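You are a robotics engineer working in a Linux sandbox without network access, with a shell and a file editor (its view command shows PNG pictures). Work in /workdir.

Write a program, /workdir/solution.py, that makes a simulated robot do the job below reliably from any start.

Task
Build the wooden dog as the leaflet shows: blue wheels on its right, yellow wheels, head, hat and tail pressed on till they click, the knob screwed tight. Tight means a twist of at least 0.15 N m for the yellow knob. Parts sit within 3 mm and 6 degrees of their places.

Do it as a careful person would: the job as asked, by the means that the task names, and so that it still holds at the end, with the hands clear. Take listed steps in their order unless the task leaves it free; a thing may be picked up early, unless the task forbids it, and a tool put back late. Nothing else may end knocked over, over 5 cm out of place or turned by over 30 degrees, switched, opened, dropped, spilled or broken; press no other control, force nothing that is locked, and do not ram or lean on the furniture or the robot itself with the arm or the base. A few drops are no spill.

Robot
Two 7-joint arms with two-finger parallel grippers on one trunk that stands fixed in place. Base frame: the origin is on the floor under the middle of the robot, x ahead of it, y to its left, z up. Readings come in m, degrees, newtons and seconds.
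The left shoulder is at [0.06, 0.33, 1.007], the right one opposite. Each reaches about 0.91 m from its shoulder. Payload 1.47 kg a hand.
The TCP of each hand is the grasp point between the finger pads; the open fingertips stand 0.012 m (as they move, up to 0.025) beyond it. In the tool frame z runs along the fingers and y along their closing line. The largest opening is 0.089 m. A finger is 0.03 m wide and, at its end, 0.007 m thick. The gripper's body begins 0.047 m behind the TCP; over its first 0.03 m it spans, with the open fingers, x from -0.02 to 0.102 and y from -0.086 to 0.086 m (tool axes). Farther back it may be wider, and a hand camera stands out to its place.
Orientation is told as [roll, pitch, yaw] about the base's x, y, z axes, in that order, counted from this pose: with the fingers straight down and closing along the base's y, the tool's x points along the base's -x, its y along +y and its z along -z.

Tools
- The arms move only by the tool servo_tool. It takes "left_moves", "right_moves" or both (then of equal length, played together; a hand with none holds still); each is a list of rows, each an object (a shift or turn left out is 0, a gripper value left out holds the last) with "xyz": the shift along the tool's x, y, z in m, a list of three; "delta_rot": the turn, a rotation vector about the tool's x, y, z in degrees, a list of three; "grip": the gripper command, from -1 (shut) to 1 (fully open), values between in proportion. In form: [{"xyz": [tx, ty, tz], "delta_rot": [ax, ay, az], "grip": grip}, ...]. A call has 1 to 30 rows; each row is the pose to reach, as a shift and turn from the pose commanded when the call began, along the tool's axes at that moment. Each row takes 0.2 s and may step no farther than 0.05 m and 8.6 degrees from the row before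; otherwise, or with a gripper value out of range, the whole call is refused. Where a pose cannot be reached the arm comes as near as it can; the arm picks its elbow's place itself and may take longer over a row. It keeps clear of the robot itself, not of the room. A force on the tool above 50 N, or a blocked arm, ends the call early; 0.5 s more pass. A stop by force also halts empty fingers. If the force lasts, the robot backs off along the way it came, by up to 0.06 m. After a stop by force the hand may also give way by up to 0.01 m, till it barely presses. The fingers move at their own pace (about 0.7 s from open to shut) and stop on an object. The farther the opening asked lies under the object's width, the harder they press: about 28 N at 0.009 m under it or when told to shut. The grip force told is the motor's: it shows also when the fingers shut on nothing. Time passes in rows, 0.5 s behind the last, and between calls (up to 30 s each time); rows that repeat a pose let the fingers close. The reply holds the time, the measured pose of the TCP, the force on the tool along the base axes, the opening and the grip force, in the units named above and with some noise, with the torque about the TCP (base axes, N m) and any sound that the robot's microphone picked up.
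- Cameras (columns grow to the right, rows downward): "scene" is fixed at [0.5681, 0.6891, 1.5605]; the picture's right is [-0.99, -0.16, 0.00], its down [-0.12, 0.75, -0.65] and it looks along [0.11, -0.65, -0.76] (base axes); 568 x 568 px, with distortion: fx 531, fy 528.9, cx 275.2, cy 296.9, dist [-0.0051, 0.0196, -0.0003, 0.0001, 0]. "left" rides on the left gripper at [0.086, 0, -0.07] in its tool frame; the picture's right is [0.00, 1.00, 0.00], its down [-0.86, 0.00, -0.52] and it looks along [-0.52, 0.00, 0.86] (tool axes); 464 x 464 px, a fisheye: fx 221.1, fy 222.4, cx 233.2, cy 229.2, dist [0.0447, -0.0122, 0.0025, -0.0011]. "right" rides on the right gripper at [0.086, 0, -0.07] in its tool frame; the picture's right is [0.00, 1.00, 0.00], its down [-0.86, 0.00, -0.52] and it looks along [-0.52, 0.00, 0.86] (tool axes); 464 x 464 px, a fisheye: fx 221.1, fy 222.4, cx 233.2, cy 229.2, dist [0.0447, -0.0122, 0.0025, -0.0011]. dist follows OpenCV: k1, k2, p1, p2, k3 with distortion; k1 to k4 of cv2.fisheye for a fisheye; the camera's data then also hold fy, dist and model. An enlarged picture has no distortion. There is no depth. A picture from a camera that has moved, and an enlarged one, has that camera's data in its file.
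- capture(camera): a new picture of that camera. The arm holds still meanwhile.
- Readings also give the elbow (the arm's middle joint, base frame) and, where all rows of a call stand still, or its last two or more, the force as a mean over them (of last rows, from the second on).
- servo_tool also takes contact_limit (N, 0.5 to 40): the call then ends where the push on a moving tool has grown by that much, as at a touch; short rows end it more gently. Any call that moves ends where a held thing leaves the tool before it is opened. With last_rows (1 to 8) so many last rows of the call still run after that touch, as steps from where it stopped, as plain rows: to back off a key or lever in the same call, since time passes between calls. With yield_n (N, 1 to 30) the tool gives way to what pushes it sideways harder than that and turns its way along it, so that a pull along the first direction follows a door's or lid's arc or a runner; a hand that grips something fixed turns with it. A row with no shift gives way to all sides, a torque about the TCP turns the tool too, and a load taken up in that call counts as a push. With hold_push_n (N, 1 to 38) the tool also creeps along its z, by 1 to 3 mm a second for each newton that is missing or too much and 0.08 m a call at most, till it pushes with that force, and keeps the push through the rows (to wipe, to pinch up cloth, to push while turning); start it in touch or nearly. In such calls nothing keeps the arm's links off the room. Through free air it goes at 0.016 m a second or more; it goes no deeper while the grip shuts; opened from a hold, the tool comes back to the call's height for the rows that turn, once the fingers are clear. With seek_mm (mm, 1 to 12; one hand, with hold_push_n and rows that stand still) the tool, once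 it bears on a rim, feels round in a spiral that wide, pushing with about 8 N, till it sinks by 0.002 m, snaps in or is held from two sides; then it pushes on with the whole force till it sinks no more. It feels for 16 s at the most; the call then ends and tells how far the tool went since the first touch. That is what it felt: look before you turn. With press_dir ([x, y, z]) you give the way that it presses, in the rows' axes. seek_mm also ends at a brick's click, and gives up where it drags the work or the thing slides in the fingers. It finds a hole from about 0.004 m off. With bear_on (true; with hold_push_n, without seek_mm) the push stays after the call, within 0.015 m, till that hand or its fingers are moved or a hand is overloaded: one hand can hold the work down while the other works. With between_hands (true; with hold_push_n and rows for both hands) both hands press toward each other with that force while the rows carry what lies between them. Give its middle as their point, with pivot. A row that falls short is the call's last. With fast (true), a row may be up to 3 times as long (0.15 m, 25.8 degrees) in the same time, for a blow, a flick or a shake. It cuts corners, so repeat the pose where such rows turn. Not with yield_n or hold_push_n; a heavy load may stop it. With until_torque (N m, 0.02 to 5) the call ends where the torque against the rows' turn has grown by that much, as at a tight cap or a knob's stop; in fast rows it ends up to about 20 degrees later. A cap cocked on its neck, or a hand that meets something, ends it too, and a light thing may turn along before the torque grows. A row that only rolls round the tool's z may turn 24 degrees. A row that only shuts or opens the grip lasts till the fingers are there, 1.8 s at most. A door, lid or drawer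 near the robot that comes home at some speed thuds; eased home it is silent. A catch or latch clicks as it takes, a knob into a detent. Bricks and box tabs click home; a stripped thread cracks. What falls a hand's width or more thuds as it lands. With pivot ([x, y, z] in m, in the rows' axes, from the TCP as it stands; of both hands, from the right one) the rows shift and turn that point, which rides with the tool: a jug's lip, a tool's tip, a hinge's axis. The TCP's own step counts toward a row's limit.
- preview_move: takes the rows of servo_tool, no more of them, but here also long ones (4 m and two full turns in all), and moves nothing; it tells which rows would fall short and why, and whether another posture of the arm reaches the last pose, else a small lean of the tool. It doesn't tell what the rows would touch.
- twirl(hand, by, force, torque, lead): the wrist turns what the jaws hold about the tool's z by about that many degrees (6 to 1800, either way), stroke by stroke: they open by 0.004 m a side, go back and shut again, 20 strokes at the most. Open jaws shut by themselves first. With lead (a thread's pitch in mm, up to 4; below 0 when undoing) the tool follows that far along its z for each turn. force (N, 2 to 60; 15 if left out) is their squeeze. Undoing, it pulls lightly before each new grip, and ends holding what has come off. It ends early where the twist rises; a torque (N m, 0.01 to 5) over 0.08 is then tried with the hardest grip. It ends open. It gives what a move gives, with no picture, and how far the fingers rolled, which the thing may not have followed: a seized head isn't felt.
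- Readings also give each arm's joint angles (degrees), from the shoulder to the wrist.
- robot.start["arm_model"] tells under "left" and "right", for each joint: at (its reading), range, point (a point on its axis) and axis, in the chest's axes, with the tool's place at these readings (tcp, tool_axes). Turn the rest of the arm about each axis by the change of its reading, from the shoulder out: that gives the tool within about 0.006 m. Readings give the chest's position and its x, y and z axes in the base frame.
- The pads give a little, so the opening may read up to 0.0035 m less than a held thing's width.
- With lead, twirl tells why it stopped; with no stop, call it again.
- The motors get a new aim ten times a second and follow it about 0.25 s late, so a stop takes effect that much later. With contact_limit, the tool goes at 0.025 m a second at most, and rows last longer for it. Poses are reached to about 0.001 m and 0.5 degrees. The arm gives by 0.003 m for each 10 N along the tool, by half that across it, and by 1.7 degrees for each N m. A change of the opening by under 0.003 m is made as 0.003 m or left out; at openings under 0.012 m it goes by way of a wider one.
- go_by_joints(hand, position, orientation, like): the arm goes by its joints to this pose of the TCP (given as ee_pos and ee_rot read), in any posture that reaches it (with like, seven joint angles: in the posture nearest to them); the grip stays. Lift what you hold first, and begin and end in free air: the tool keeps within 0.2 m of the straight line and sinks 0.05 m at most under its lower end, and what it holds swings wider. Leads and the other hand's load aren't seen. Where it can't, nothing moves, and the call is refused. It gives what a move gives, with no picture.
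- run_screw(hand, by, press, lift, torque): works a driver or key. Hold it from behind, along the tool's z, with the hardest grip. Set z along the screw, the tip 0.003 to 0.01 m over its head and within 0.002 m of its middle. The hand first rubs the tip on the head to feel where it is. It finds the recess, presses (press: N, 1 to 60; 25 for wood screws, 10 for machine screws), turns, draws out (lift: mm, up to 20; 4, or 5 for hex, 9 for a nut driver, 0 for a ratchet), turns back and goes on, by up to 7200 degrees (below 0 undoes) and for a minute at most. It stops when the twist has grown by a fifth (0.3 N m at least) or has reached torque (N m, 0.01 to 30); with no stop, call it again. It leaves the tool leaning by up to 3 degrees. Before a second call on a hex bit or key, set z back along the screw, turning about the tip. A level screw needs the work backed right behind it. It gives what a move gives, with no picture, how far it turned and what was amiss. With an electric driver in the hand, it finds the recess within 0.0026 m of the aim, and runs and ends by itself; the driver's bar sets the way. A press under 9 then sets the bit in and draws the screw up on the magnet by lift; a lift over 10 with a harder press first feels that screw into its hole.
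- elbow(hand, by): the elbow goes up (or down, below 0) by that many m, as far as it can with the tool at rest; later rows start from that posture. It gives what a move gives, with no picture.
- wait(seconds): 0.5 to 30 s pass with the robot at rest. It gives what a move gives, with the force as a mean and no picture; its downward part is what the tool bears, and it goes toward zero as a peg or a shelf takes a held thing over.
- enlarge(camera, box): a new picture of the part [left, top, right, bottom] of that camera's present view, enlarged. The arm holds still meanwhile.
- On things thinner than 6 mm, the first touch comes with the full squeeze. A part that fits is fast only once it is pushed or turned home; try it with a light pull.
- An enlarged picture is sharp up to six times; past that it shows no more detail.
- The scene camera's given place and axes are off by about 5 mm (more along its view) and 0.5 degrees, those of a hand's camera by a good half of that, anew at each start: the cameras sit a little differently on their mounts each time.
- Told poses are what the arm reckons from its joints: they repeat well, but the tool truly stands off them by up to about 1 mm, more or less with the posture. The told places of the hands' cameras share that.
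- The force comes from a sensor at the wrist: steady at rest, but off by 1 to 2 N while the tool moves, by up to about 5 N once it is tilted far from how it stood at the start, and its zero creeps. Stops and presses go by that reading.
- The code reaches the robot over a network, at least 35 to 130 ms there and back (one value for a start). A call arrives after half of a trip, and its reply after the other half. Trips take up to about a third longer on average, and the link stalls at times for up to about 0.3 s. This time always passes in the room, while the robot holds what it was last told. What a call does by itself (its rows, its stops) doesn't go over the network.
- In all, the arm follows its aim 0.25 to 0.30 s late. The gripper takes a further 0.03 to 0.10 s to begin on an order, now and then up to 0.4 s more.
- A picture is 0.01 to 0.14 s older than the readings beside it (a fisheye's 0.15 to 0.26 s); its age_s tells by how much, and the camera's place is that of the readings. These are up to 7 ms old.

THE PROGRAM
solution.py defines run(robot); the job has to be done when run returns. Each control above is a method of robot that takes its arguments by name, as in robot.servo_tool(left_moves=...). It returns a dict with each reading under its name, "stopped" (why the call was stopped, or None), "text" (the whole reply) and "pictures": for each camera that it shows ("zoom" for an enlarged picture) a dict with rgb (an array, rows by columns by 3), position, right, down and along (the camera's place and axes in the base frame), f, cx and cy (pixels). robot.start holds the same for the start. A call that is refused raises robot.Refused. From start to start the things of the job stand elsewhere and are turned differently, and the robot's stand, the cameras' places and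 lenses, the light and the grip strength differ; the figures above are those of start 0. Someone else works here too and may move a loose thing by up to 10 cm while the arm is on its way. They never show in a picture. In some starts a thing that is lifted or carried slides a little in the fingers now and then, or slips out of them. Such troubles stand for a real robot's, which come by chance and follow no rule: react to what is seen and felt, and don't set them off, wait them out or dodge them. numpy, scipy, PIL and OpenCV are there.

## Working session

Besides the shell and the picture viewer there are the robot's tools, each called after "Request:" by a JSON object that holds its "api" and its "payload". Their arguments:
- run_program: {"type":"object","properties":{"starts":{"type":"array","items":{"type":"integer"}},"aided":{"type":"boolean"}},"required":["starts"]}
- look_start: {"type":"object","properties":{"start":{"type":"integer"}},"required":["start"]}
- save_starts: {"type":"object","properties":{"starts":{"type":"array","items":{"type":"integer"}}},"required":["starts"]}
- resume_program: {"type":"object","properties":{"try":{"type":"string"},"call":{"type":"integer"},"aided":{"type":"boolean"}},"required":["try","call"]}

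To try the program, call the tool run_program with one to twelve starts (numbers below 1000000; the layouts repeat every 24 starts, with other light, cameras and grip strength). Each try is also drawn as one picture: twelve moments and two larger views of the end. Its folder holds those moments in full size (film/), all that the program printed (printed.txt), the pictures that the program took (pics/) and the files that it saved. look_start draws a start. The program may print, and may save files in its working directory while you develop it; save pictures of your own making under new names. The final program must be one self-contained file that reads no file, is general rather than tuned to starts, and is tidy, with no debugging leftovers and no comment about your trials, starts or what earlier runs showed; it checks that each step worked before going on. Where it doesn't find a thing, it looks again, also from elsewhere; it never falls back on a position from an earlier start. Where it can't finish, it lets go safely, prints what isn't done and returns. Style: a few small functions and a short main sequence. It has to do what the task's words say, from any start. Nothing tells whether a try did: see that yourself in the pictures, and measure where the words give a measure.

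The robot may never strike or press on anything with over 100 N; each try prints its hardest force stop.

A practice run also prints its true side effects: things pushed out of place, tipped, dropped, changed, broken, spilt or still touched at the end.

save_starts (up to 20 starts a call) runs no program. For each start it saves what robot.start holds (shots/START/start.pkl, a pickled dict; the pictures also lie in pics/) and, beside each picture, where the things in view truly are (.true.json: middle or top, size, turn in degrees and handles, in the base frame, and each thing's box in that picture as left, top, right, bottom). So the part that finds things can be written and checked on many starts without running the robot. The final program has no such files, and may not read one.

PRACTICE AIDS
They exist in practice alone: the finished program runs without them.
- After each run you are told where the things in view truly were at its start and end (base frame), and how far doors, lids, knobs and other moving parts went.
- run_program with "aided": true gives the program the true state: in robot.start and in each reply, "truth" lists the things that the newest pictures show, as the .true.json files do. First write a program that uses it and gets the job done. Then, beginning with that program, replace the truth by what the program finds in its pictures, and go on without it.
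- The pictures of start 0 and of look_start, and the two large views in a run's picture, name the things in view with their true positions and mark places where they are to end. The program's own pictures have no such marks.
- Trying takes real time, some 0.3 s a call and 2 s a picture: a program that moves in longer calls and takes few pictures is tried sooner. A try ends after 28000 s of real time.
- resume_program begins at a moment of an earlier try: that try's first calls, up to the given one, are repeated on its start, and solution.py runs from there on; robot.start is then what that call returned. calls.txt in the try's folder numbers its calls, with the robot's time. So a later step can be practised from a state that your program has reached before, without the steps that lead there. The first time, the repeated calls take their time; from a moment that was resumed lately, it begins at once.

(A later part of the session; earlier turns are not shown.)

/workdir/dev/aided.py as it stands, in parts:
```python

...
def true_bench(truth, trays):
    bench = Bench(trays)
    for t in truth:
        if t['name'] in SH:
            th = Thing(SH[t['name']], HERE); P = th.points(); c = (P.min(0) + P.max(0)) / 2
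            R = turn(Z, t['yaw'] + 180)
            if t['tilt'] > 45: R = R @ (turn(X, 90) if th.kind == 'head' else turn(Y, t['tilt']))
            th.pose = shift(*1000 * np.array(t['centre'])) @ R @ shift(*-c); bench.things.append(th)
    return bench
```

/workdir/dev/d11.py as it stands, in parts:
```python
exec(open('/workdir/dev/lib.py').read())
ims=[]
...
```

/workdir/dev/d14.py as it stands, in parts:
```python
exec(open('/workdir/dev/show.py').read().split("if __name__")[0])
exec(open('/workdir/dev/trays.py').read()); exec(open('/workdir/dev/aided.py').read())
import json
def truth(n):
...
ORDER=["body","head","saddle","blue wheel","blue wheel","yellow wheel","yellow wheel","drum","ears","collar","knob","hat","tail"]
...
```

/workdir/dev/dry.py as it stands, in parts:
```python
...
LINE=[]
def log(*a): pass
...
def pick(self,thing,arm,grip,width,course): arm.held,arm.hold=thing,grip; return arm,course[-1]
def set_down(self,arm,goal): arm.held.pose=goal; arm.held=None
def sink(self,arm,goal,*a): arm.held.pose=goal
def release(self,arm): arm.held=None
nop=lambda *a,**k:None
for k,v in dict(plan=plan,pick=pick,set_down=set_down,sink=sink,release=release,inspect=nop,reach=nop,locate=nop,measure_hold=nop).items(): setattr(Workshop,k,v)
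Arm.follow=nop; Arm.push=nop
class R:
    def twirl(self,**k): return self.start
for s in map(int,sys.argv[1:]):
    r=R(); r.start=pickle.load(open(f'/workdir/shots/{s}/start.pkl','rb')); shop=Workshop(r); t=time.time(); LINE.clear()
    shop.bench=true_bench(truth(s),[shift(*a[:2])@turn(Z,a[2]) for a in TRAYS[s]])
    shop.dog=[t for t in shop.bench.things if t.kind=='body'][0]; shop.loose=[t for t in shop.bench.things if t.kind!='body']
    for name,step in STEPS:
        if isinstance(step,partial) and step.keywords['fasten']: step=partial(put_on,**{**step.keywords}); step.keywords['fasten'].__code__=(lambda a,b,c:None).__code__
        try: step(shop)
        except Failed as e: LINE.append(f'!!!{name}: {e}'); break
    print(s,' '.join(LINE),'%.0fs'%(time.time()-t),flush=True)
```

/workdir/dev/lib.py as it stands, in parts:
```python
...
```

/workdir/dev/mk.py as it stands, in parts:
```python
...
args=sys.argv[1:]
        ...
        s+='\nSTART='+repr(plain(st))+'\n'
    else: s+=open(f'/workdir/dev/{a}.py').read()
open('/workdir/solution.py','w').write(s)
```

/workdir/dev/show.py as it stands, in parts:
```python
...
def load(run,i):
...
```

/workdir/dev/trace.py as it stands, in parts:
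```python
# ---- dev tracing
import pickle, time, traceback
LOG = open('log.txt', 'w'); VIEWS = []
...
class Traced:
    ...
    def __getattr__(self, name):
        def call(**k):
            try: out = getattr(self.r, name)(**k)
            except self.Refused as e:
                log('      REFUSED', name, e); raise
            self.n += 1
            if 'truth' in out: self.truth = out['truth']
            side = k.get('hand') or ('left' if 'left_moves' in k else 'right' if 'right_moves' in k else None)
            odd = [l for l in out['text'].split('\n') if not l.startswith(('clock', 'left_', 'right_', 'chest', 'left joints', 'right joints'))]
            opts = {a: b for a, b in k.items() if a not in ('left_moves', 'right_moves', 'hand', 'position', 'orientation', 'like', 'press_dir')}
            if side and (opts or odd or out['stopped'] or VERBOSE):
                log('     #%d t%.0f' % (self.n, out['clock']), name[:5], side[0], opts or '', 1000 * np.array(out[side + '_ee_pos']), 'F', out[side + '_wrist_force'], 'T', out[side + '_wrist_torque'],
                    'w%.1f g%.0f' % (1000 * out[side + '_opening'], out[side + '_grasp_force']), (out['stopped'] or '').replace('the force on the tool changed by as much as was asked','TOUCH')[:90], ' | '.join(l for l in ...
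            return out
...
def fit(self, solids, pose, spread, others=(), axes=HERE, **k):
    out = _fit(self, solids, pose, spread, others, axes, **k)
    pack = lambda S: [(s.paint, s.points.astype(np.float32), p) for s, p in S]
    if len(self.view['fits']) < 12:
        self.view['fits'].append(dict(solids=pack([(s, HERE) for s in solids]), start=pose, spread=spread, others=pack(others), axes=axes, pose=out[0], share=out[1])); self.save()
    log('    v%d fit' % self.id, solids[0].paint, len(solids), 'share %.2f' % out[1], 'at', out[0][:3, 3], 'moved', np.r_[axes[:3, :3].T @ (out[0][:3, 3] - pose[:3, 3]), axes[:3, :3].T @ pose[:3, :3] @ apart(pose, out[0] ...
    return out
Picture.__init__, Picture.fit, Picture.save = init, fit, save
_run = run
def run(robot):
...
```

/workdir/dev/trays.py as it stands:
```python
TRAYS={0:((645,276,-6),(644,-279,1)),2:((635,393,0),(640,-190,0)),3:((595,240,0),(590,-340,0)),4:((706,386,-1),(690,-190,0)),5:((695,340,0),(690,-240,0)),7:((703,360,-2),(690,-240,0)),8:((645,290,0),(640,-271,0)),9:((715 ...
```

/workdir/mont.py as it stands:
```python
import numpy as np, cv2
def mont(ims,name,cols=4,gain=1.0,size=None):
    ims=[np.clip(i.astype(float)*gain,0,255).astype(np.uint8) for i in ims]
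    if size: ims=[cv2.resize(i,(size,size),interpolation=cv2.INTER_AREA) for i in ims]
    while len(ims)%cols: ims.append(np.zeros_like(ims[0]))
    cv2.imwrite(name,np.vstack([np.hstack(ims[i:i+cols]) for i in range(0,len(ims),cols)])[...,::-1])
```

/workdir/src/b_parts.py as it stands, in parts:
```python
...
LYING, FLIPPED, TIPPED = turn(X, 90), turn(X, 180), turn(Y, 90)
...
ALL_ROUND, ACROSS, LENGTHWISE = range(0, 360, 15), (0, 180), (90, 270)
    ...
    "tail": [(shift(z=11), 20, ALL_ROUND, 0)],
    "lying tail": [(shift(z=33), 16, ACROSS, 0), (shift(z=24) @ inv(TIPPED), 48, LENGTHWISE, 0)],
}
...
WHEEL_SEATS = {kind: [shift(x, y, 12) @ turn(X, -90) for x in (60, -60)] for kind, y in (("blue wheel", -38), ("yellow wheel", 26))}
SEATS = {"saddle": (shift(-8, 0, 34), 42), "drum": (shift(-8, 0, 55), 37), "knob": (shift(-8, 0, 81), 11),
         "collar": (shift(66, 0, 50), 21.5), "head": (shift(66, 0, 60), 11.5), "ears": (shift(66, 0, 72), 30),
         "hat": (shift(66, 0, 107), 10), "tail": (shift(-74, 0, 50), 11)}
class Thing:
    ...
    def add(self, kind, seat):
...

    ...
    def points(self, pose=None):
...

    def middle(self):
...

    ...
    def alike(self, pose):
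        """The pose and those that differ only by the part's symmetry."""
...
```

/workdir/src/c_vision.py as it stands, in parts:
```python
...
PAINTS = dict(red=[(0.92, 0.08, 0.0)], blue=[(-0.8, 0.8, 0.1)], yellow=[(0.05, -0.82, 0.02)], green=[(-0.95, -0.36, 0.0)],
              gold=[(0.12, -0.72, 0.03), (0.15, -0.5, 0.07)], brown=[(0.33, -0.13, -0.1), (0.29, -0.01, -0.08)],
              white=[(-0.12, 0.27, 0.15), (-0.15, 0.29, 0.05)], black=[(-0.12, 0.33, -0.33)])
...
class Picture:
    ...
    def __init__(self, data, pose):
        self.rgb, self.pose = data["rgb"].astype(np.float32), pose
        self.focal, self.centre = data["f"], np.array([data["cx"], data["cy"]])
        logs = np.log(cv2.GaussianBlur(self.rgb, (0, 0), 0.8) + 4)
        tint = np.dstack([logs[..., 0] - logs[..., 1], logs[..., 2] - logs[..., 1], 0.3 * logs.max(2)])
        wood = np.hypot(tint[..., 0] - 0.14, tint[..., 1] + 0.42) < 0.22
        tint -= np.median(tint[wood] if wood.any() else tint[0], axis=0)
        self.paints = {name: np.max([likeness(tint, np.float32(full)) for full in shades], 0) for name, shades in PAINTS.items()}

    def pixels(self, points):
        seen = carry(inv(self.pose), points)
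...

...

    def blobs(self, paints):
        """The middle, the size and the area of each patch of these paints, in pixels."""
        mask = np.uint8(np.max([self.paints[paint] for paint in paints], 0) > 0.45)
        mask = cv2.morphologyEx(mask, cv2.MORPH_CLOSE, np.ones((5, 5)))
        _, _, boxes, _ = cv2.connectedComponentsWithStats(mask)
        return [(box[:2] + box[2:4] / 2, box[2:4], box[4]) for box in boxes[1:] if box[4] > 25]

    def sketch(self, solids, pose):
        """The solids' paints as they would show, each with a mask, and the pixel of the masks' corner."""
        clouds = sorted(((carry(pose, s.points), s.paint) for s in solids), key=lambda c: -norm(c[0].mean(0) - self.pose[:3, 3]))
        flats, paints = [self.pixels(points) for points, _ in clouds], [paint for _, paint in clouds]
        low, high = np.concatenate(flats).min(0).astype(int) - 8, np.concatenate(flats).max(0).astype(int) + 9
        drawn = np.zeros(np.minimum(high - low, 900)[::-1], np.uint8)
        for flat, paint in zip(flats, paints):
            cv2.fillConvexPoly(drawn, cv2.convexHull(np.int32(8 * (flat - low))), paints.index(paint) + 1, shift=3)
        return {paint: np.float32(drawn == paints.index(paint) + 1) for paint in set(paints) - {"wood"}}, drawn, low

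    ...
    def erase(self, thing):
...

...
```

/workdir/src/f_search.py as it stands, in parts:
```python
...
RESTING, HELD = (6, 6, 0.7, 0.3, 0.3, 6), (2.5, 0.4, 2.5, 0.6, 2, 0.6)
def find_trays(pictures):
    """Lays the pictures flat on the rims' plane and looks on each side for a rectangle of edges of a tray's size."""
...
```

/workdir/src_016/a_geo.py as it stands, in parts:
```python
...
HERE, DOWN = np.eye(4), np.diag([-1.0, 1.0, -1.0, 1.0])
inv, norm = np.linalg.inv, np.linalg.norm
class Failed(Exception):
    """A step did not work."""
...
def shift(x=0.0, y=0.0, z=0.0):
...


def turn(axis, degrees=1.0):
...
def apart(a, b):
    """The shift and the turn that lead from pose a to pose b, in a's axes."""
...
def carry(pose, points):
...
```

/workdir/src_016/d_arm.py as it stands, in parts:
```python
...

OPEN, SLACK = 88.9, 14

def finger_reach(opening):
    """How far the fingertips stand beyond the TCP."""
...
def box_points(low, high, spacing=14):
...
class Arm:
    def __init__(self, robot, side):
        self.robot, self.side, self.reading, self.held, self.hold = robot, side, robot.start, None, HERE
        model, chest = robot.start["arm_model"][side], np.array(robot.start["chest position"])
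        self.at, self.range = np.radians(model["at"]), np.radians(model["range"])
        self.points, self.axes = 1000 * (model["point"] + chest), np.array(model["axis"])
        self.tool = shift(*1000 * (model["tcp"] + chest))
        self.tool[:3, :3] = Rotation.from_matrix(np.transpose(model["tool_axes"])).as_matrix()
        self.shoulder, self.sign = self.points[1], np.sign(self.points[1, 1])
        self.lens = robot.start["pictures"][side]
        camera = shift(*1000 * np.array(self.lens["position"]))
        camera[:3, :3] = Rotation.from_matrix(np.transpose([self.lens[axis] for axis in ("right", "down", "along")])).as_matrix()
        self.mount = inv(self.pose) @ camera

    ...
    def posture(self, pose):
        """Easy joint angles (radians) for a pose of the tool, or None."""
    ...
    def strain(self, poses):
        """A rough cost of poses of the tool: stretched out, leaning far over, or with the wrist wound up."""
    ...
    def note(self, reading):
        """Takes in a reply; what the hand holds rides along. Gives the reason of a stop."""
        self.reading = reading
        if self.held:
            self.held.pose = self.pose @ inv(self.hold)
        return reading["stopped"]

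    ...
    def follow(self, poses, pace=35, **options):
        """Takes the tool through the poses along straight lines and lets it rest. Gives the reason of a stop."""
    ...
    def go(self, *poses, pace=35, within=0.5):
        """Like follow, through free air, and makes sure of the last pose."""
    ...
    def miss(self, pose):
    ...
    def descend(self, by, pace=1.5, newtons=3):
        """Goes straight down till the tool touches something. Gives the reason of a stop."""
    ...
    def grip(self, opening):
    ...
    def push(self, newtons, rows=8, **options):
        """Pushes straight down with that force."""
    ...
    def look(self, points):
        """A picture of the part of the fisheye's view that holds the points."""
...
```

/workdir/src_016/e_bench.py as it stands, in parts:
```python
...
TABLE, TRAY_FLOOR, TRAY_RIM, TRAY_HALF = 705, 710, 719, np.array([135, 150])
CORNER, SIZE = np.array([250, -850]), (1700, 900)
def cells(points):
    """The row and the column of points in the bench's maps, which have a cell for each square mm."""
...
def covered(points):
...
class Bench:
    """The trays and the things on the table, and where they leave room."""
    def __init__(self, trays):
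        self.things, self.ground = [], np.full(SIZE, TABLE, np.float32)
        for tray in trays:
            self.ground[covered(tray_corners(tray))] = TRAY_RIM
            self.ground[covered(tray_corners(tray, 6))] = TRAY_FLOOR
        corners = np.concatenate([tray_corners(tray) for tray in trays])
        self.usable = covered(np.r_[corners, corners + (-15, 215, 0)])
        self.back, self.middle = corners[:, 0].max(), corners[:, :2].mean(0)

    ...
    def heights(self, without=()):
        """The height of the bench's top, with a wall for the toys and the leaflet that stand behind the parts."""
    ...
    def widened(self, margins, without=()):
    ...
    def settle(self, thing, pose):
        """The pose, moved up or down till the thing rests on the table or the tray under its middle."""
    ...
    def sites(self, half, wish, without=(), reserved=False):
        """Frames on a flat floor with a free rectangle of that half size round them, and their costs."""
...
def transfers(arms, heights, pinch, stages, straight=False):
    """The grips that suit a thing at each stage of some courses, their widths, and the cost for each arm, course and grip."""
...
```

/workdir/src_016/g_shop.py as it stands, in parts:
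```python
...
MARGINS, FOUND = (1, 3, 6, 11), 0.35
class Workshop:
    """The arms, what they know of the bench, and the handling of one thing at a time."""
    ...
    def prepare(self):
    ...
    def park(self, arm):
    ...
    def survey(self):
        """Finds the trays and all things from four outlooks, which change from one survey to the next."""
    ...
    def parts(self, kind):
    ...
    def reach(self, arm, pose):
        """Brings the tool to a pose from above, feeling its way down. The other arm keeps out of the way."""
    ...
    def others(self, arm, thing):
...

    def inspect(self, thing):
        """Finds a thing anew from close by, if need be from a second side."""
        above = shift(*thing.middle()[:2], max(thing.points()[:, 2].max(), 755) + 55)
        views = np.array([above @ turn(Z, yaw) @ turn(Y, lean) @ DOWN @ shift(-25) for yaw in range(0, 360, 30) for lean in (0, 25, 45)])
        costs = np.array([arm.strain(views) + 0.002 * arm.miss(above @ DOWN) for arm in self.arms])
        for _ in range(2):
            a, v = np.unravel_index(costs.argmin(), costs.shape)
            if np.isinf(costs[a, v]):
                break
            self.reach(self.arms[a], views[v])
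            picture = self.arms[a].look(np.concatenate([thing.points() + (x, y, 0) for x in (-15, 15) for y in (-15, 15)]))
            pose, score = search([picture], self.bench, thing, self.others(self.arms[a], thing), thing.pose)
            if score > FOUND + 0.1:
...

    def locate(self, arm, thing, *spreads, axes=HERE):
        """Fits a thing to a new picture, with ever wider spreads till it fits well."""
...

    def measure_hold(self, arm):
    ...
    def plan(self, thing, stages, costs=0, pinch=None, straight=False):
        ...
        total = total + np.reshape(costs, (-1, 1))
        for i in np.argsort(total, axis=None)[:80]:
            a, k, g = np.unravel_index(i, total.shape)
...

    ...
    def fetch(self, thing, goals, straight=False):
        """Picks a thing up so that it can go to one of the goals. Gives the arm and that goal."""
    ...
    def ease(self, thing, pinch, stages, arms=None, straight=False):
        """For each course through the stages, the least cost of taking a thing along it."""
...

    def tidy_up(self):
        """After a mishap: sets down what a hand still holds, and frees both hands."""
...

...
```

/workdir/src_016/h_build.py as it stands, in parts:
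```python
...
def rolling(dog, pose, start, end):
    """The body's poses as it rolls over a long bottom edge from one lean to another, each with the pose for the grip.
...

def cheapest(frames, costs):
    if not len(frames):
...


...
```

View /workdir/pics/a.png

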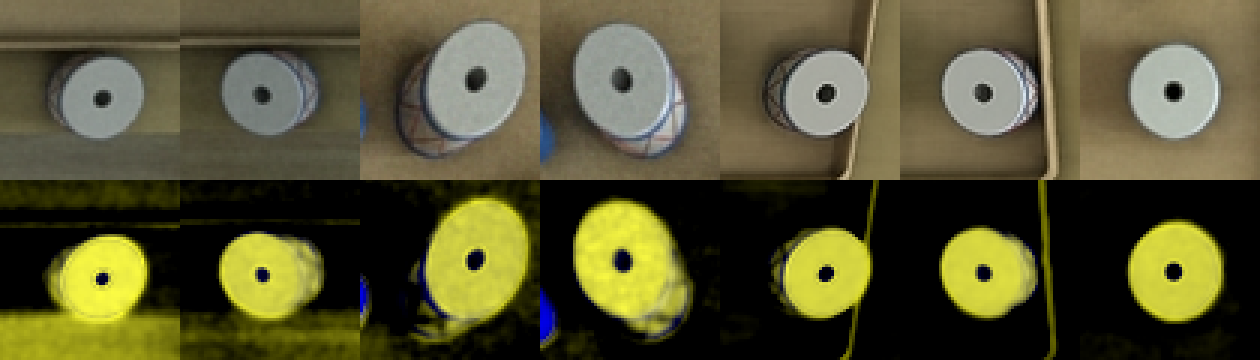

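```bash
cd /workdir && cat > dev/ed.py <<'E'
def sub(f,a,b,n=1):
    f=f if '/' in f else [g for g in __import__('glob').glob('/workdir/src/*.py') if g.split('/')[-1][0]==f][0]
    s=open(f).read(); assert a in s,(f,a); open(f,'w').write(s.replace(a,b) if n==0 else s.replace(a,b,n))
def between(f,a,b,new):
    f=f if '/' in f else [g for g in __import__('glob').glob('/workdir/src/*.py') if g.split('/')[-1][0]==f][0]
    s=open(f).read(); i=s.index(a); j=s.index(b,i+1) if b else len(s); open(f,'w').write(s[:i]+new+s[j:])
E
python - <<'E'
exec(open('dev/ed.py').read())
sub('c','''for name, shades in PAINTS.items()}
''','''for name, shades in PAINTS.items()}
        self.paints["blue"] = np.maximum(self.paints["blue"] - 0.3 * self.paints["white"], 0)
''')
between('c','    def blobs','    def sketch','''    def blobs(self, paints):
        """The middle, the size and the area of each patch of these paints, in pixels."""
        painted, blobs = np.max([self.paints[paint] for paint in paints], 0), []
        for level in (0.45, 0.75):
            mask = cv2.morphologyEx(np.uint8(painted > level), cv2.MORPH_CLOSE, np.ones((5, 5)))
            found = [(box[:2] + box[2:4] / 2, box[2:4], box[4]) for box in cv2.connectedComponentsWithStats(mask)[2][1:] if box[4] > 25]
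            blobs += [blob for blob in found if all(norm(blob[0] - other[0]) > 15 for other in blobs)]
        return blobs

''')
sub('d','''        self.robot, self.side, self.reading, self.held, self.hold = robot, side, robot.start, None, HERE
''','''        self.robot, self.side, self.reading, self.held, self.hold, self.clicks = robot, side, robot.start, None, HERE, 0
''')
sub('d','''        self.reading = reading
        if self.held''','''        self.reading = reading
        self.clicks += any(line.startswith("heard") and ("snap" in line or "click" in line) for line in reading["text"].splitlines())
        if self.held''')
between('g','    def inspect','    def locate','''    def easiest(self, poses):
        """The arm that takes one of the poses most easily, and that pose's index."""
        costs = np.array([arm.strain(poses) + [0.002 * arm.miss(pose) for pose in poses] for arm in self.arms])
        for a, i in zip(*np.unravel_index(np.argsort(costs, axis=None), costs.shape)):
            if np.isfinite(costs[a, i]) and self.arms[a].posture(poses[i]) is not None:
                return self.arms[a], i
        raise Failed("the place is out of reach")

    def inspect(self, thing):
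        """Finds a thing anew from close by, if need be from a second side."""
        above = shift(*thing.middle()[:2], max(thing.points()[:, 2].max(), 755) + 55)
        views = np.array([above @ turn(Z, yaw) @ turn(Y, lean) @ DOWN @ shift(-25) for yaw in range(0, 360, 30) for lean in (0, 25, 45)])
        for _ in range(2):
            arm, i = self.easiest(views)
            self.reach(arm, views[i])
            picture = arm.look(np.concatenate([thing.points() + (x, y, 0) for x in (-15, 15) for y in (-15, 15)]))
            pose, score = search([picture], self.bench, thing, self.others(arm, thing), 110 if thing is self.dog else 45)
            if score > FOUND + 0.1:
                thing.pose = pose
                return
            views = views[views[:, :3, 0] @ views[i, :3, 0] < 0.3]
        raise Failed(f"the {thing.kind} is not where it was")

''')
between('g','    def sink','    def tidy_up','''    def sink(self, arm, goal, entry, short):
        """Lowers the held thing's hole over its peg, feeling round where it bears. Tells whether it came within short of the goal."""
        def height():
            return arm.held.pose[2, 3] - goal[2, 3]

        arm.go(shift(z=height()) @ goal @ arm.hold, within=1)
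        arm.descend(height() - entry - 3, 3)
        arm.go(shift(z=max(entry + 3, height())) @ goal @ arm.hold, within=0.35)
        arm.descend(height() + 1.5, newtons=5)
        for newtons in (10, 14):
            if height() > short:
                arm.push(newtons, 3, seek_mm=3)
                arm.descend(height() + 1.5)
        return height() < short

''')
sub('g','np.argsort(total, axis=None)[:80]','np.argsort(total, axis=None)[:150]')
between('h','def cheapest',None,'''def rolling_plan(shop, dog, poses, start, end, costs=0):
    """A plan to roll the body over from one of these poses, or None."""
    way = rolling(dog, turn(X, start), start, end)[[0, 7, 11, 18], 1]
    return shop.plan(dog, [poses @ turn(X, -start) @ pose for pose in way], costs, "post") if len(poses) else None


def roll(shop, start, end):
    """Rolls the body over on the bench by its post, in short stages, giving way where it presses."""
    dog = shop.dog
    shop.inspect(dog)
    plan, way, lift = rolling_plan(shop, dog, dog.pose[None], start, end), rolling(dog, dog.pose, start, end), 0.5
    if not plan:
        raise Failed("there is no room to roll the body over")
    arm, _ = shop.pick(dog, *plan)
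    arm.held = None
    for stage in np.split(way[1:, 1], 6):
        if arm.follow(shift(z=lift) @ stage @ plan[1], 10, contact_limit=15):
            lift += 1.5
        log("      joints", arm["joint angles"], apart(shift(z=lift) @ stage[-1] @ plan[1], arm.pose))
    dog.pose = way[-1, 0]
    shop.release(arm)
    shop.inspect(dog)
    if dog.pose[2, :3] @ way[-1, 0, 2, :3] < 0.98:
        raise Failed("the body did not roll over")


def rolling_site(shop, dog, poses, start, end, costs):
    plan = rolling_plan(shop, dog, poses, start, end, costs)
    if not plan:
        raise Failed("there is no room to roll the body over")
    return plan[3][0] @ inv(rolling(dog, turn(X, start), start, end)[0, 1]) @ turn(X, start)


def upright_strain(arm, frames, tops):
    """For each frame, the strain of reaching straight down onto the hardest of some points in it."""
    tools = np.array([[shift(*top) @ turn(Z, yaw) @ DOWN @ shift(z=-25) for yaw in (0, 90, 180, 270)] for top in tops])
    return arm.strain(frames[:, None, None] @ tools).min(2).max(1)


def stand_up(shop):
    dog, lean = shop.dog, 90 * np.sign(shop.dog.pose[2, 1])
    if dog.pose[2, 2] > 0.7:
        return
    if not rolling_plan(shop, dog, dog.pose[None], lean, 0):
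        frames, costs = shop.bench.sites((92, 48), dog.middle()[:2], [dog])
        poses = np.array([shop.bench.settle(dog, frame @ turn(X, lean) @ shift(z=-19)) for frame in frames])
        shop.set_down(*shop.fetch(dog, rolling_site(shop, dog, poses, lean, 0, costs)[None]))
    roll(shop, lean, 0)


def lay_down(shop, reserved):
    """Lays the body on its right side, outside the reserved place."""
    dog, (standing, lying) = shop.dog, rolling(shop.dog, shift(y=24), 0, 90)[[0, -1], 0]
    stand_up(shop)
    frames, costs = shop.bench.sites((91, 50), shop.bench.middle + (-60, 150), [dog], reserved)
    costs += shop.ease(dog, "lying body", [frames @ lying], shop.arms[:1])
    costs += shop.ease(dog, "body", [dog.pose, frames @ standing]).clip(0, 4) / 2
    shop.set_down(*shop.fetch(dog, rolling_site(shop, dog, frames @ standing, 0, 90, costs)[None]))
    roll(shop, 0, 90)


def wheel_site(shop, wheels):
    """A pose for the body to lie in on its blue wheels, with room to press on the yellow ones and to stand it up afterwards."""
    dog, wheeled, lying = shop.dog, Thing("body"), LYING @ shift(0, 38, -19)
    for kind, seats in WHEEL_SEATS.items():
        for seat in seats:
            wheeled.add(kind, seat)
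    frames, costs = shop.bench.sites((92, 48), shop.bench.middle + (-60, 500), wheels + [dog] * int(dog.pose[2, 1] < 0.7))
    costs += shop.ease(dog, "lying body", [frames @ lying], shop.arms[:1])
    costs += 2 * upright_strain(shop.arms[0], frames, [(-60, 7, 100), (60, 7, 100)]).clip(0, 5)
    return rolling_site(shop, wheeled, frames @ lying, 90, 0, costs)


def stand_wheels(shop, wheels, site):
    """Stands the blue wheels up in their places for that site, the freer place first. Gives the front and the rear one."""
    def gaps(seat):
        return [norm((wheel.pose - site @ seat)[:2, 3]) for wheel in wheels]

    seats = WHEEL_SEATS["blue wheel"]
    first = np.argmax([min(gaps(seat)) for seat in seats])
    wheels = wheels if np.argmax(gaps(seats[1 - first])) == first else wheels[::-1]
    for i in (first, 1 - first):
        shop.set_down(*shop.fetch(wheels[i], wheels[i].alike(site @ seats[i])))
    return wheels


def over_axles(wheels):
    """The pose of the body that lies on two standing blue wheels."""
    front, rear = (wheel.pose[:3, 3] for wheel in wheels)
    if abs(norm(front - rear) - 120) > 2.5:
        raise Failed("the blue wheels have shifted")
    return shift(*(front + rear) / 2) @ turn(Z, np.degrees(np.arctan2(*(front - rear)[1::-1]))) @ LYING @ shift(0, 38, -12)


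def join(shop, part, seat):
    shop.dog.add(part.kind, seat)
    shop.loose.remove(part)
    shop.bench.things.remove(part)


def mount_blue_wheels(shop):
    """Stands the blue wheels up as far apart as the body's holes, and lowers the body onto their axles, right side down."""
    dog, wheels = shop.dog, shop.parts("blue wheel")
    site = wheel_site(shop, wheels)
    if dog.pose[2, 1] < 0.7:
        lay_down(shop, covered(carry(site, box_points((-110, 0, -50), (110, 0, 90)))))
    wheels = stand_wheels(shop, wheels, site)
    arm, goal = shop.fetch(dog, over_axles(wheels)[None])
    for _ in range(2):
        asides = np.array([shift(z=70) @ goal @ shift(z=z) @ arm.hold for z in (95, -110)])
        shop.reach(arm, asides[arm.strain(asides).argmin()])
        for wheel in wheels:
            shop.locate(arm, wheel, RESTING)
        shop.reach(arm, shift(z=70) @ over_axles(wheels) @ arm.hold)
        shop.measure_hold(arm)
        if shop.sink(arm, over_axles(wheels), 60, 3):
            shop.release(arm)
            for wheel, seat in zip(wheels, WHEEL_SEATS["blue wheel"]):
                join(shop, wheel, seat)
            return
    raise Failed("the body does not go onto the axles")


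def put_on(shop, kind, seat, entry, short):
    """Sets a part on its peg, to within short of its seat."""
    dog, part = shop.dog, shop.parts(kind)[0]
    arm, goal = shop.fetch(part, part.alike(dog.pose @ seat))
    seat = inv(dog.pose) @ goal
    for _ in range(3):
        shop.reach(arm, shift(z=entry + 12) @ dog.pose @ seat @ arm.hold)
        shop.locate(arm, dog, RESTING)
        shop.measure_hold(arm)
        if shop.sink(arm, dog.pose @ seat, entry, short):
            break
    else:
        raise Failed(f"the {kind} does not go on")
    shop.release(arm)
    shop.locate(arm, dog, RESTING)
    part.pose = dog.pose @ seat
    shop.locate(arm, part, (1, 1, 4, 1, 1, 3))
    log("    SEATED", kind, apart(dog.pose @ seat, part.pose))
    join(shop, part, seat)


def press_home(shop, kind, seat, newtons):
    """Presses on a part's top with the shut fingertips till it clicks."""
    top = shop.dog.pose @ seat @ shift(z=Thing(kind).points()[:, 2].max())
    poses = np.array([shift(*top[:3, 3]) @ turn(Z, yaw) @ DOWN @ shift(z=-finger_reach(0) - 12) for yaw in range(0, 360, 15)])
    arm, i = shop.easiest(poses)
    arm.grip(0)
    shop.reach(arm, poses[i])
    arm.descend(15)
    for force in range(8, newtons + 1, 3):
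        before = arm.clicks
        arm.push(force, 4)
        if arm.clicks > before:
            break
    arm.go(shift(z=30) @ arm.pose, within=8)
    shop.locate(arm, shop.dog, RESTING)


def screw_tight(shop, seat):
    knob = Thing("knob", shop.dog.pose @ seat @ shift(z=9))
    poses = knob.alike(knob.pose) @ shift(z=11) @ DOWN @ shift(z=7.5 - finger_reach(27.5))
    arm, i = shop.easiest(poses)
    arm.grip(27.5 + SLACK)
    shop.reach(arm, poses[i])
    for _ in range(4):
        arm.note(arm.robot.twirl(hand=arm.side, by=540, lead=2, torque=0.1))
        shop.locate(arm, shop.dog, RESTING)
        shop.locate(arm, knob, (1, 1, 4, 1, 1, 1))
        log("    twirled", apart(shop.dog.pose @ seat, knob.pose), arm["joint angles"])
        if arm.reading["stopped"] or "rose" in arm.reading["text"]:
            break
    shop.release(arm)


def move_to_middle(shop):
    """Stands the dog on its wheels where both arms can work on it from above."""
    dog, standing = shop.dog, shift(z=12)
    stand_up(shop)
    frames, costs = shop.bench.sites((100, 48), shop.bench.middle + (-90, 0), [dog])
    strains = np.array([upright_strain(arm, frames, [(-74, 0, 125), (66, 0, 160)]) for arm in shop.arms])
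    costs += 2 * strains.min(0).clip(0, 5) + strains[0].clip(0, 1.5) + 2 * strains[1].clip(0, 1.5)
    for part in shop.loose:
        offsets = np.abs(np.array([carry(inv(frame), part.middle())[:2] for frame in frames])) - (80, 0)
        costs = costs + np.clip(130 - norm(offsets.clip(0), axis=1), 0, None) / 50
    shop.set_down(*shop.fetch(dog, (frames[costs.argmin()] @ standing)[None]))


def steps_for(kind, seat, entry):
    """Putting a part on, and making it fast where it takes that."""
    steps = [(f"putting the {kind} on", partial(put_on, kind=kind, seat=seat, entry=entry, short=SHORT.get(kind, 4)))]
    if kind in PRESSES:
        steps.append((f"pressing the {kind} home", partial(press_home, kind=kind, seat=seat, newtons=PRESSES[kind])))
    if kind == "knob":
        steps.append(("screwing the knob tight", partial(screw_tight, seat=seat)))
    return steps


PRESSES, SHORT = {"yellow wheel": 35, "head": 32, "hat": 32, "tail": 23}, {"yellow wheel": 7, "head": 8, "hat": 7, "tail": 8, "knob": 12.5}
STEPS = [("mounting the blue wheels", mount_blue_wheels)]
STEPS += [step for seat in WHEEL_SEATS["yellow wheel"] for step in steps_for("yellow wheel", seat, 10)]
STEPS += [("standing the dog up", move_to_middle)]
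STEPS += [step for kind, (seat, entry) in SEATS.items() for step in steps_for(kind, seat, entry)]


def attempt(shop, step):
    """Does a step; after a mishap it tidies up, looks at everything anew and tries again."""
    for tries in range(3):
        try:
            if tries or not shop.bench:
                shop.survey()
            step(shop)
            return True
        except Failed as failure:
            print("Mishap:", failure)
            shop.tidy_up()
    return False


def run(robot):
    shop = Workshop(robot)
    shop.prepare()
    for done, (_, step) in enumerate(STEPS):
        if not attempt(shop, step):
            print("Not done:", ", ".join(name for name, _ in STEPS[done:]))
            break
    for arm in shop.arms:
        shop.park(arm)
''')
sub('e','self.things, self.ground = [], np.full(SIZE, TABLE, np.float32)','self.trays, self.things, self.ground = trays, [], np.full(SIZE, TABLE, np.float32)')
# dev
sub('dev/trace.py',"(out['stopped'] or '').replace('the force on the tool changed by as much as was asked','TOUCH')[:90]","re.sub(r'; the commanded.*|stopped in row | \\(.*? hand\\)','',(out['stopped'] or '').replace('the force on the tool changed by as much as was asked','TOUCH'))[:120]")
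sub('dev/trace.py','import pickle, time, traceback','import pickle, time, traceback, re, base64')
sub('dev/trace.py',"""    log('    v%d fit'""","""    if not QUIET: log('    v%d fit'""")
between('dev/trace.py','_run = run',None,'''QUIET, JOINED, _search, _join, _attempt, _print, RESUME = False, [], search, join, attempt, print, None
def search(pictures, bench, thing, *a):
    global QUIET
    QUIET = True; pose, score = _search(pictures, bench, thing, *a); QUIET = False
    log('    v%d search' % pictures[0].id, thing.kind, '%.2f' % score, pose[:3, 3], 'up', pose[2, :3]); return pose, score
def join(shop, part, seat): JOINED.append((part.kind, seat)); _join(shop, part, seat)
def attempt(shop, step):
    i = [s for _, s in STEPS].index(step); robot = shop.arms[0].robot
    log('STEP', i, STEPS[i][0], 'call', robot.n)
    if shop.bench:
        plain = lambda t: (t.kind, t.pose.tolist(), t in shop.bench.things)
        pickle.dump(dict(name=STEPS[i][0], step=i, n=robot.n, trays=np.array(shop.bench.trays).tolist(), dog=plain(shop.dog), joined=[(k, s.tolist()) for k, s in JOINED], loose=[plain(t) for t in shop.loose],
            mounts=[a.mount.tolist() for a in shop.arms], surveys=shop.surveys), open('s%02d.pkl' % i, 'wb'))
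    def logged(shop):
        try: step(shop)
        except Failed as f: log('MISHAP', f); raise
    return _attempt(shop, logged)
def restore(robot):
    now, robot.start, robot.n = robot.start, START, RESUME['n']; shop = Workshop(robot)
    for arm, m in zip(shop.arms, RESUME['mounts']): arm.reading, arm.mount = now, np.array(m)
    shop.bench, shop.surveys = Bench([np.array(t) for t in RESUME['trays']]), RESUME['surveys']
    shop.dog = Thing('body', np.array(RESUME['dog'][1])); shop.loose = [Thing(k, np.array(p)) for k, p, _ in RESUME['loose']]
    for k, s in RESUME['joined']: shop.dog.add(k, np.array(s)); JOINED.append((k, np.array(s)))
    shop.bench.things = [shop.dog] + [t for t, l in zip(shop.loose, RESUME['loose']) if l[2]]
    return shop
def resumed(shop):
    for name, step in STEPS[RESUME['step']:RESUME.get('end')]:
        if not attempt(shop, step): break
_run = run
def run(robot):
    try: resumed(restore(Traced(robot))) if RESUME else _run(Traced(robot))
    except Exception: log(traceback.format_exc()); print(traceback.format_exc()[-600:])
''')
sub('dev/mk.py',"    else: s+=","""    elif a.startswith('resume='):
        import pickle
        run,step,*end=a[7:].split(':'); st=pickle.load(open(f'/workdir/runs/{run}/s{int(step):02d}.pkl','rb')); print('call',st['n'],st['name'])
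        if end: st['end']=int(end[0])
        s+='\\nRESUME='+repr(st)+'\\n'; args.append('start='+str(int(run.split('start')[1].split('_')[0])))
    else: s+=""")
between('dev/dry.py','def sink','def release','def sink(self,arm,goal,*a): arm.held.pose=goal; return True\n')
between('dev/dry.py','Arm.follow=nop','for s in map','''Arm.follow=nop; Arm.push=nop; Arm.go=nop; Arm.grip=nop
class R:
    def twirl(self,**k): return self.start
''')
sub('dev/dry.py',"        if isinstance(step,partial) and step.keywords['fasten']: step=partial(put_on,**{**step.keywords}); step.keywords['fasten'].__code__=(lambda a,b,c:None).__code__\n","")
sub('dev/dry.py',"    if p:\n","    if p and not (pinch and np.ndim(costs)):\n")
sub('dev/aided.py',"turn(Y, t['tilt'])","turn(Y, -t['tilt'])")
E
(python dev/dry.py 0 2 3 4 5 7 > /tmp/a.txt 2>&1 &) ; python dev/dry.py 8 9 10 11 12 14; sleep 20; cat /tmp/a.txt
```

```text
8 body:R0.8@604,16 post:L1.5/0,55 blue:L0.6 blue:L0.4 _bod:L0.6@599,544 yell:L0.5 yell:L0.6 post:L1.3/40,15 post:L1.3/40,15 body:L0.5@564,8 sadd:R1.2 drum:R0.5 knob:R1.3 coll:L0.8 head:R2.5/30,60 head:R0.6 ears:R1.4 hat:R0.9 _tai:L3.0/36,60 tail:L1.2 51s
9 body:R0.5@663,-76 post:R3.3/68,13 blue:L0.4 blue:L0.7/30,30 _bod:L1.0@670,469 yell:L0.8 yell:L0.6 post:L1.4/55,0 post:L1.4/55,0 body:L0.7@676,192 sadd:L1.8 drum:R1.3/30,30 knob:R1.8/30,30 coll:L2.0 head:R2.1/60,30 head:L0.6 ears:R1.2/30,30 ears:L2.0/30,30 hat:R2.2/45,45 !!!putting the tail on: there is no way to take the tail 43s
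10 body:L0.6@604,64 post:L1.4/15,40 blue:L0.5 blue:L0.4 _bod:L0.6@631,600 yell:L0.6 yell:L0.7 post:L1.5/55,0 post:L1.5/55,0 body:L0.4@572,48 sadd:R1.5 drum:R0.5 knob:R0.9 coll:L0.8 head:R5.9/22,68 head:R0.4 ears:R1.5 hat:R0.8 !!!putting the tail on: there is no way to take the tail 62s
11 body:L0.8@691,42 post:L1.9/0,55 blue:L0.2 blue:L0.4 _bod:L0.6@612,587 yell:L0.8 yell:L0.5 post:L1.6/40,15 post:L1.6/40,15 body:L0.6@652,48 sadd:R1.6 drum:R0.7 knob:R1.1 coll:L1.0 head:R2.6/30,60 head:L0.6 ears:R2.0/30,30 hat:R1.5 !!!putting the tail on: there is no way to take the tail 46s
12 body:R1.1/30,30@699,-322 post:R1.4/0,55 blue:L0.4 blue:L0.5 _bod:R0.9@668,-17 _bod:L0.6@655,496 yell:L0.6 yell:L1.0 post:L1.4/55,0 post:L1.4/55,0 body:L0.7@660,-40 sadd:R1.5 drum:R0.5 knob:R1.0 coll:L1.6 head:R2.3/60,30 head:R0.7 ears:R1.8 hat:R1.0 !!!putting the tail on: there is no way to take the tail 41s
14 body:L1.7/45,45@668,176 post:L2.4/45,10 blue:L0.4 blue:L0.5 _bod:L0.7@655,496 yell:L0.6 yell:L0.7 post:L1.4/55,0 post:L1.4/55,0 body:L0.6@628,216 sadd:R2.8/30,30 drum:R1.1/30,30 knob:R1.7/30,30 coll:L1.1 head:L2.7/30,60 head:L0.6 ears:R4.4/60,60 hat:R2.2/45,45 !!!putting the tail on: there is no way to take the tail 34s
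0 body:R0.7@580,24 post:L1.3/15,40 blue:L0.4 blue:L0.5 _bod:L0.3@628,539 yell:L0.7 yell:L0.5 post:L1.6/40,15 post:L1.6/40,15 body:L0.8@620,0 sadd:R2.4 drum:R0.5 knob:R0.9 coll:L1.9 head:R2.4/30,60 head:R0.6 ears:R1.5 hat:R1.0 !!!putting the tail on: there is no way to take the tail 49s
2 body:L0.5@620,128 post:L1.3/15,40 blue:L0.4 blue:L0.3 _bod:L0.6@599,648 yell:L0.6 yell:L0.7 post:L1.5/55,0 post:L1.5/55,0 body:L0.4@612,104 sadd:R1.6 drum:R1.2 knob:R1.1 coll:L0.8 head:R3.9/22,68 head:R0.7 ears:R1.5 hat:R0.9 !!!putting the tail on: there is no way to take the tail 47s
3 body:L0.5@604,32 post:R1.9/15,40 blue:L0.3 blue:L0.2 _bod:L0.4@585,514 yell:L0.6 yell:L0.5 post:L1.3/40,15 post:L1.3/40,15 body:L0.4@620,-48 sadd:R1.7 drum:R0.3 knob:R0.7 coll:R0.8 head:R0.5 ears:R1.9 hat:R0.7 tail:L0.7 27s
4 body:L0.8@660,104 post:L1.5/0,55 blue:L0.5 blue:L0.5 _bod:L0.5@708,386 yell:L1.1 yell:L1.2 post:L1.5/55,0 post:L1.5/55,0 body:L0.8@620,96 sadd:R2.1 drum:R1.0 knob:R2.2/30,30 coll:L1.2 head:R3.6/22,68 head:R1.1/30,30 ears:R2.5/30,30 hat:R1.6 !!!putting the tail on: there is no way to take the tail 48s
5 body:L1.7/30,30@733,393 post:L1.8/0,55 blue:L0.4 blue:L0.4 _bod:L0.8@655,600 yell:L4.5 yell:L0.8 post:L1.6/55,0 post:L1.6/55,0 body:L0.7@604,72 sadd:R1.8 drum:R0.5 knob:R1.4 coll:L1.0 head:R2.1 head:R2.9/60,30 head:L0.9/30,30 ears:L2.3 hat:R1.2 _tai:L2.9/65,30 tail:L1.2 40s
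7 body:L1.1/30,30@771,322 post:L3.4/0,55 blue:L0.5 blue:L0.3 _bod:L1.2@649,616 yell:L1.2 yell:L0.7 post:L2.6/13,68 post:L2.6/13,68 body:L0.7@660,120 sadd:L1.9 drum:R1.0/30,30 knob:R1.5 coll:L0.8 head:R5.1/22,68 head:L0.5 ears:R1.6 hat:R1.1 _tai:L5.9/36,60 tail:L1.4 25s
```

```bash
cd /workdir && cat > dev/found.py <<'E'
"""caches the surveyed layouts"""
exec(open('/workdir/dev/d14.py').read().rsplit("if __name__",1)[0])
for s in map(int,sys.argv[1:]):
    P=[load(f'/workdir/runs/015_start{s}',i)[0] for i in (2,3,4,5)]; T=find_trays(P); B=Bench(T); out=[]
    for k in ORDER:
        th=Thing(k); th.pose,score=search(P,B,th); B.things.append(th); out.append(score)
        for p in P: p.erase(th)
    pickle.dump((T,[(t.kind,t.pose) for t in B.things]),open(f'/workdir/dev/lay{s}.pkl','wb')); print(s,np.array(out))
E
(python dev/found.py 0 2 3 4 5 7 > /tmp/a.txt 2>&1 &) ; python dev/found.py 8 9 10 11 12 14; sleep 8; cat /tmp/a.txt
cat > dev/d19.py <<'E'
exec(open('/workdir/dev/lib.py').read())
ims=[]
for s in (0,2,4,5,7,8,9,10,11,12,14):
    T,L=pickle.load(open(f'dev/lay{s}.pkl','rb')); B=Bench(T); B.things=[Thing(*a) for a in L]; t=B.things[-1]
    H=B.heights(); r,c=cells(t.middle()); im=np.clip((H[r-70:r+70,c-70:c+70]-700)*7,0,255).astype(np.uint8).T[::-1,::-1]
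    im=cv2.cvtColor(cv2.resize(im,None,fx=2,fy=2),cv2.COLOR_GRAY2RGB); cv2.putText(im,'%d %.0f,%.0f a%.0f'%(s,*t.middle()[:2],np.degrees(np.arctan2(t.pose[1,2],t.pose[0,2]))),(3,15),0,.5,(255,0,0),1); ims.append(im)
mont(ims,'/workdir/pics/a.png',6)
E
python dev/d19.py
```

```text
8 [0.89 0.74 0.89 0.85 0.85 0.85 0.82 0.66 0.77 0.86 0.74 0.69 0.83]
9 [0.82 0.78 0.89 0.85 0.76 0.87 0.85 0.67 0.65 0.77 0.86 0.7  0.83]
10 [0.89 0.73 0.94 0.84 0.83 0.84 0.84 0.68 0.75 0.72 0.79 0.68 0.82]
11 [0.88 0.82 0.88 0.84 0.83 0.87 0.86 0.73 0.53 0.86 0.82 0.66 0.71]
12 [0.88 0.86 0.88 0.85 0.84 0.87 0.84 0.75 0.77 0.74 0.88 0.69 0.8 ]
14 [0.89 0.8  0.93 0.9  0.88 0.88 0.72 0.6  0.84 0.89 0.89 0.71 0.8 ]
0 [0.9  0.76 0.88 0.85 0.84 0.84 0.81 0.71 0.82 0.83 0.85 0.64 0.77]
2 [0.9  0.86 0.94 0.85 0.78 0.86 0.85 0.66 0.79 0.71 0.87 0.72 0.76]
3 [0.9  0.71 0.89 0.88 0.84 0.81 0.75 0.7  0.73 0.74 0.83 0.68 0.74]
4 [0.9  0.74 0.87 0.84 0.84 0.85 0.83 0.69 0.75 0.81 0.77 0.64 0.77]
5 [0.89 0.73 0.87 0.87 0.84 0.86 0.85 0.67 0.71 0.75 0.86 0.67 0.78]
7 [0.9  0.75 0.85 0.87 0.79 0.86 0.82 0.7  0.72 0.85 0.8  0.68 0.77]
```

View /workdir/pics/a.png

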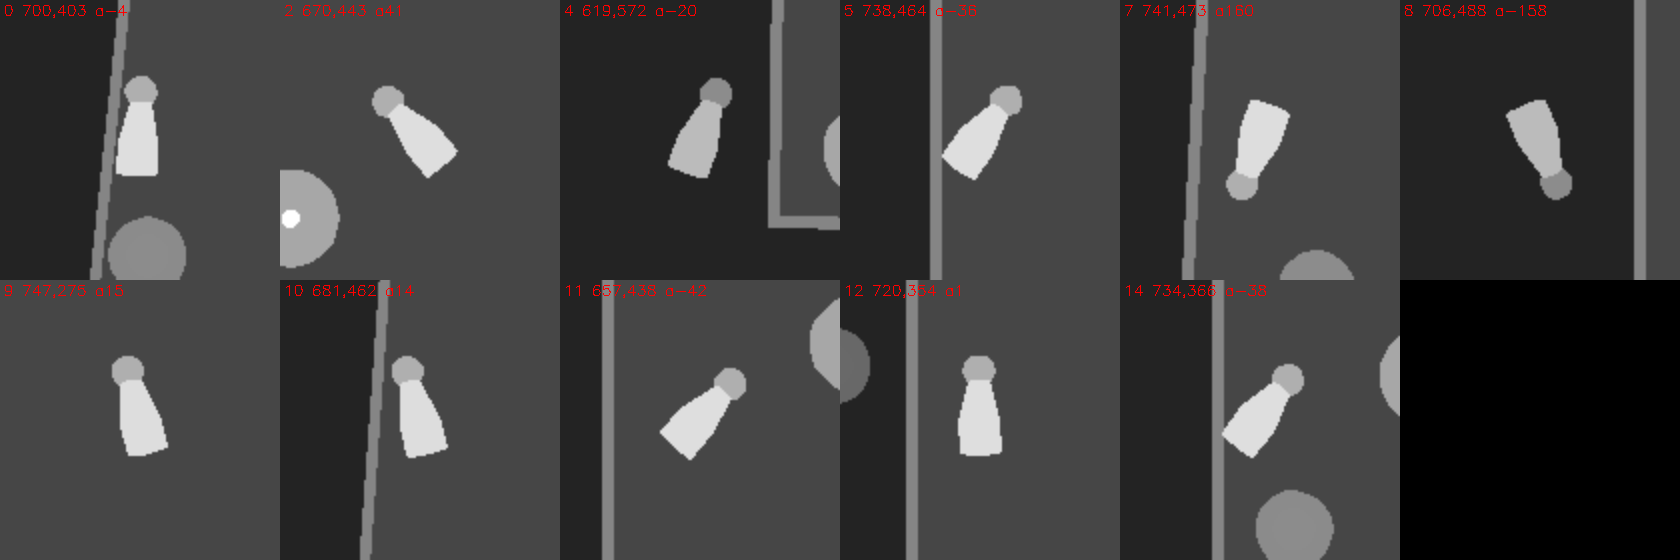

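```bash
cd /workdir && python - <<'E'
exec(open('dev/ed.py').read())
sub('dev/dry.py',"    shop.bench=true_bench(truth(s),[shift(*a[:2])@turn(Z,a[2]) for a in TRAYS[s]])\n","    T,L=pickle.load(open(f'/workdir/dev/lay{s}.pkl','rb')); shop.bench=Bench(T); shop.bench.things=[Thing(*a) for a in L]\n")
sub('dev/dry.py',"    print(s,' '.join(LINE)","    print(s,' '.join(LINE[-int(__import__('os').environ.get('N',99)):])")
E
export N=5; (python dev/dry.py 0 2 3 4 5 7 > /tmp/a.txt 2>&1 &) ; python dev/dry.py 8 9 10 11 12 14; sleep 20; cat /tmp/a.txt
```

```text
8 head:R0.7 ears:R1.4 hat:R0.9 _tai:L3.1/36,60 tail:L1.2 43s
9 ears:L1.8/30,30 hat:R2.2/45,45 _tai:L3.1 _tai:L2.8/36,60 tail:L0.8 42s
10 head:R2.4/30,60 head:R0.4 ears:R1.7 hat:R0.8 !!!putting the tail on: there is no way to take the tail 47s
11 ears:R1.9/30,30 hat:R1.3 _tai:L0.8 _tai:L2.8/36,60 tail:L0.8 55s
12 !!!mounting the blue wheels: there is no room to roll the body over 11s
14 ears:R4.2/60,60 hat:R2.1/45,45 _tai:L2.3 _tai:L3.1/36,60 tail:L1.1 44s
0 ears:R1.5 hat:R1.0 _tai:L2.8 _tai:L3.0/36,60 tail:L1.7 55s
2 ears:R1.4 hat:R0.9 _tai:L0.7 _tai:L2.9/36,60 tail:L0.6 46s
3 coll:R0.8 head:R0.5 ears:R2.0/30,30 hat:R0.7 tail:L0.7 23s
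4 ears:R2.5/30,30 hat:R1.6 _tai:L1.3 _tai:L3.4/36,60 tail:L1.2 45s
5 ears:L3.0 hat:R1.2 _tai:L3.7 _tai:L3.1/36,60 tail:L1.2 50s
```

```bash
cd /workdir && python - <<'E'
exec(open('dev/ed.py').read())
sub('b','"lying tail": [(shift(z=33), 16, ACROSS, 0), ','"lying tail": [(shift(z=33), 16, ACROSS, 0), (shift(z=10), 20, ACROSS, 0), ')
sub('d','OPEN, SLACK = 88.9, 14','OPEN, SLACK = 88.9, 12')
E
cat > dev/d20.py <<'E'
exec(open('/workdir/dev/lib.py').read())
def log(*a): pass
s=int(sys.argv[1])
class R: start=pickle.load(open(f'/workdir/shots/{s}/start.pkl','rb'))
shop=Workshop(R); T,L=pickle.load(open(f'dev/lay{s}.pkl','rb')); B=shop.bench=Bench(T); B.things=[Thing(*a) for a in L]; dog=shop.dog=B.things[0]; shop.loose=B.things[1:]
site=wheel_site(shop,shop.parts('blue wheel')); print(site[:3,3],site[:2,0])
res=covered(carry(site, box_points((-110, 0, -50), (110, 0, 90))))
standing=shift(y=24)
frames,costs=B.sites((91,50),B.middle+(-60,150),[dog],res); print(len(frames))
way = rolling(dog, HERE, 0, 90)[[0, 7, 11, 18], 1]
g,w,t=transfers(shop.arms,B.widened(MARGINS,[dog]),'post',[frames@standing@p for p in way])
H=np.clip((B.heights()-700)*7,0,255).astype(np.uint8); H[res]//=2; im=cv2.cvtColor(H,cv2.COLOR_GRAY2RGB)
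for k,f in enumerate(frames):
    c=t[:,k].min(initial=99); a,b=[np.array(cells(p))[::-1].tolist() for p in (f[:3,3],f[:3,3]-40*f[:3,1])]
    cv2.line(im,a,b,(255,0,0) if c>50 else (0,255,0),2); cv2.circle(im,a,3,(255,255,0),-1)
mont([np.ascontiguousarray(im.transpose(1,0,2)[::-1,::-1][200:,:1400])],'/workdir/pics/a.png',1)
E
python dev/d20.py 12
```

```text
[655. 496. 743.] [-0. -1.]
24
```

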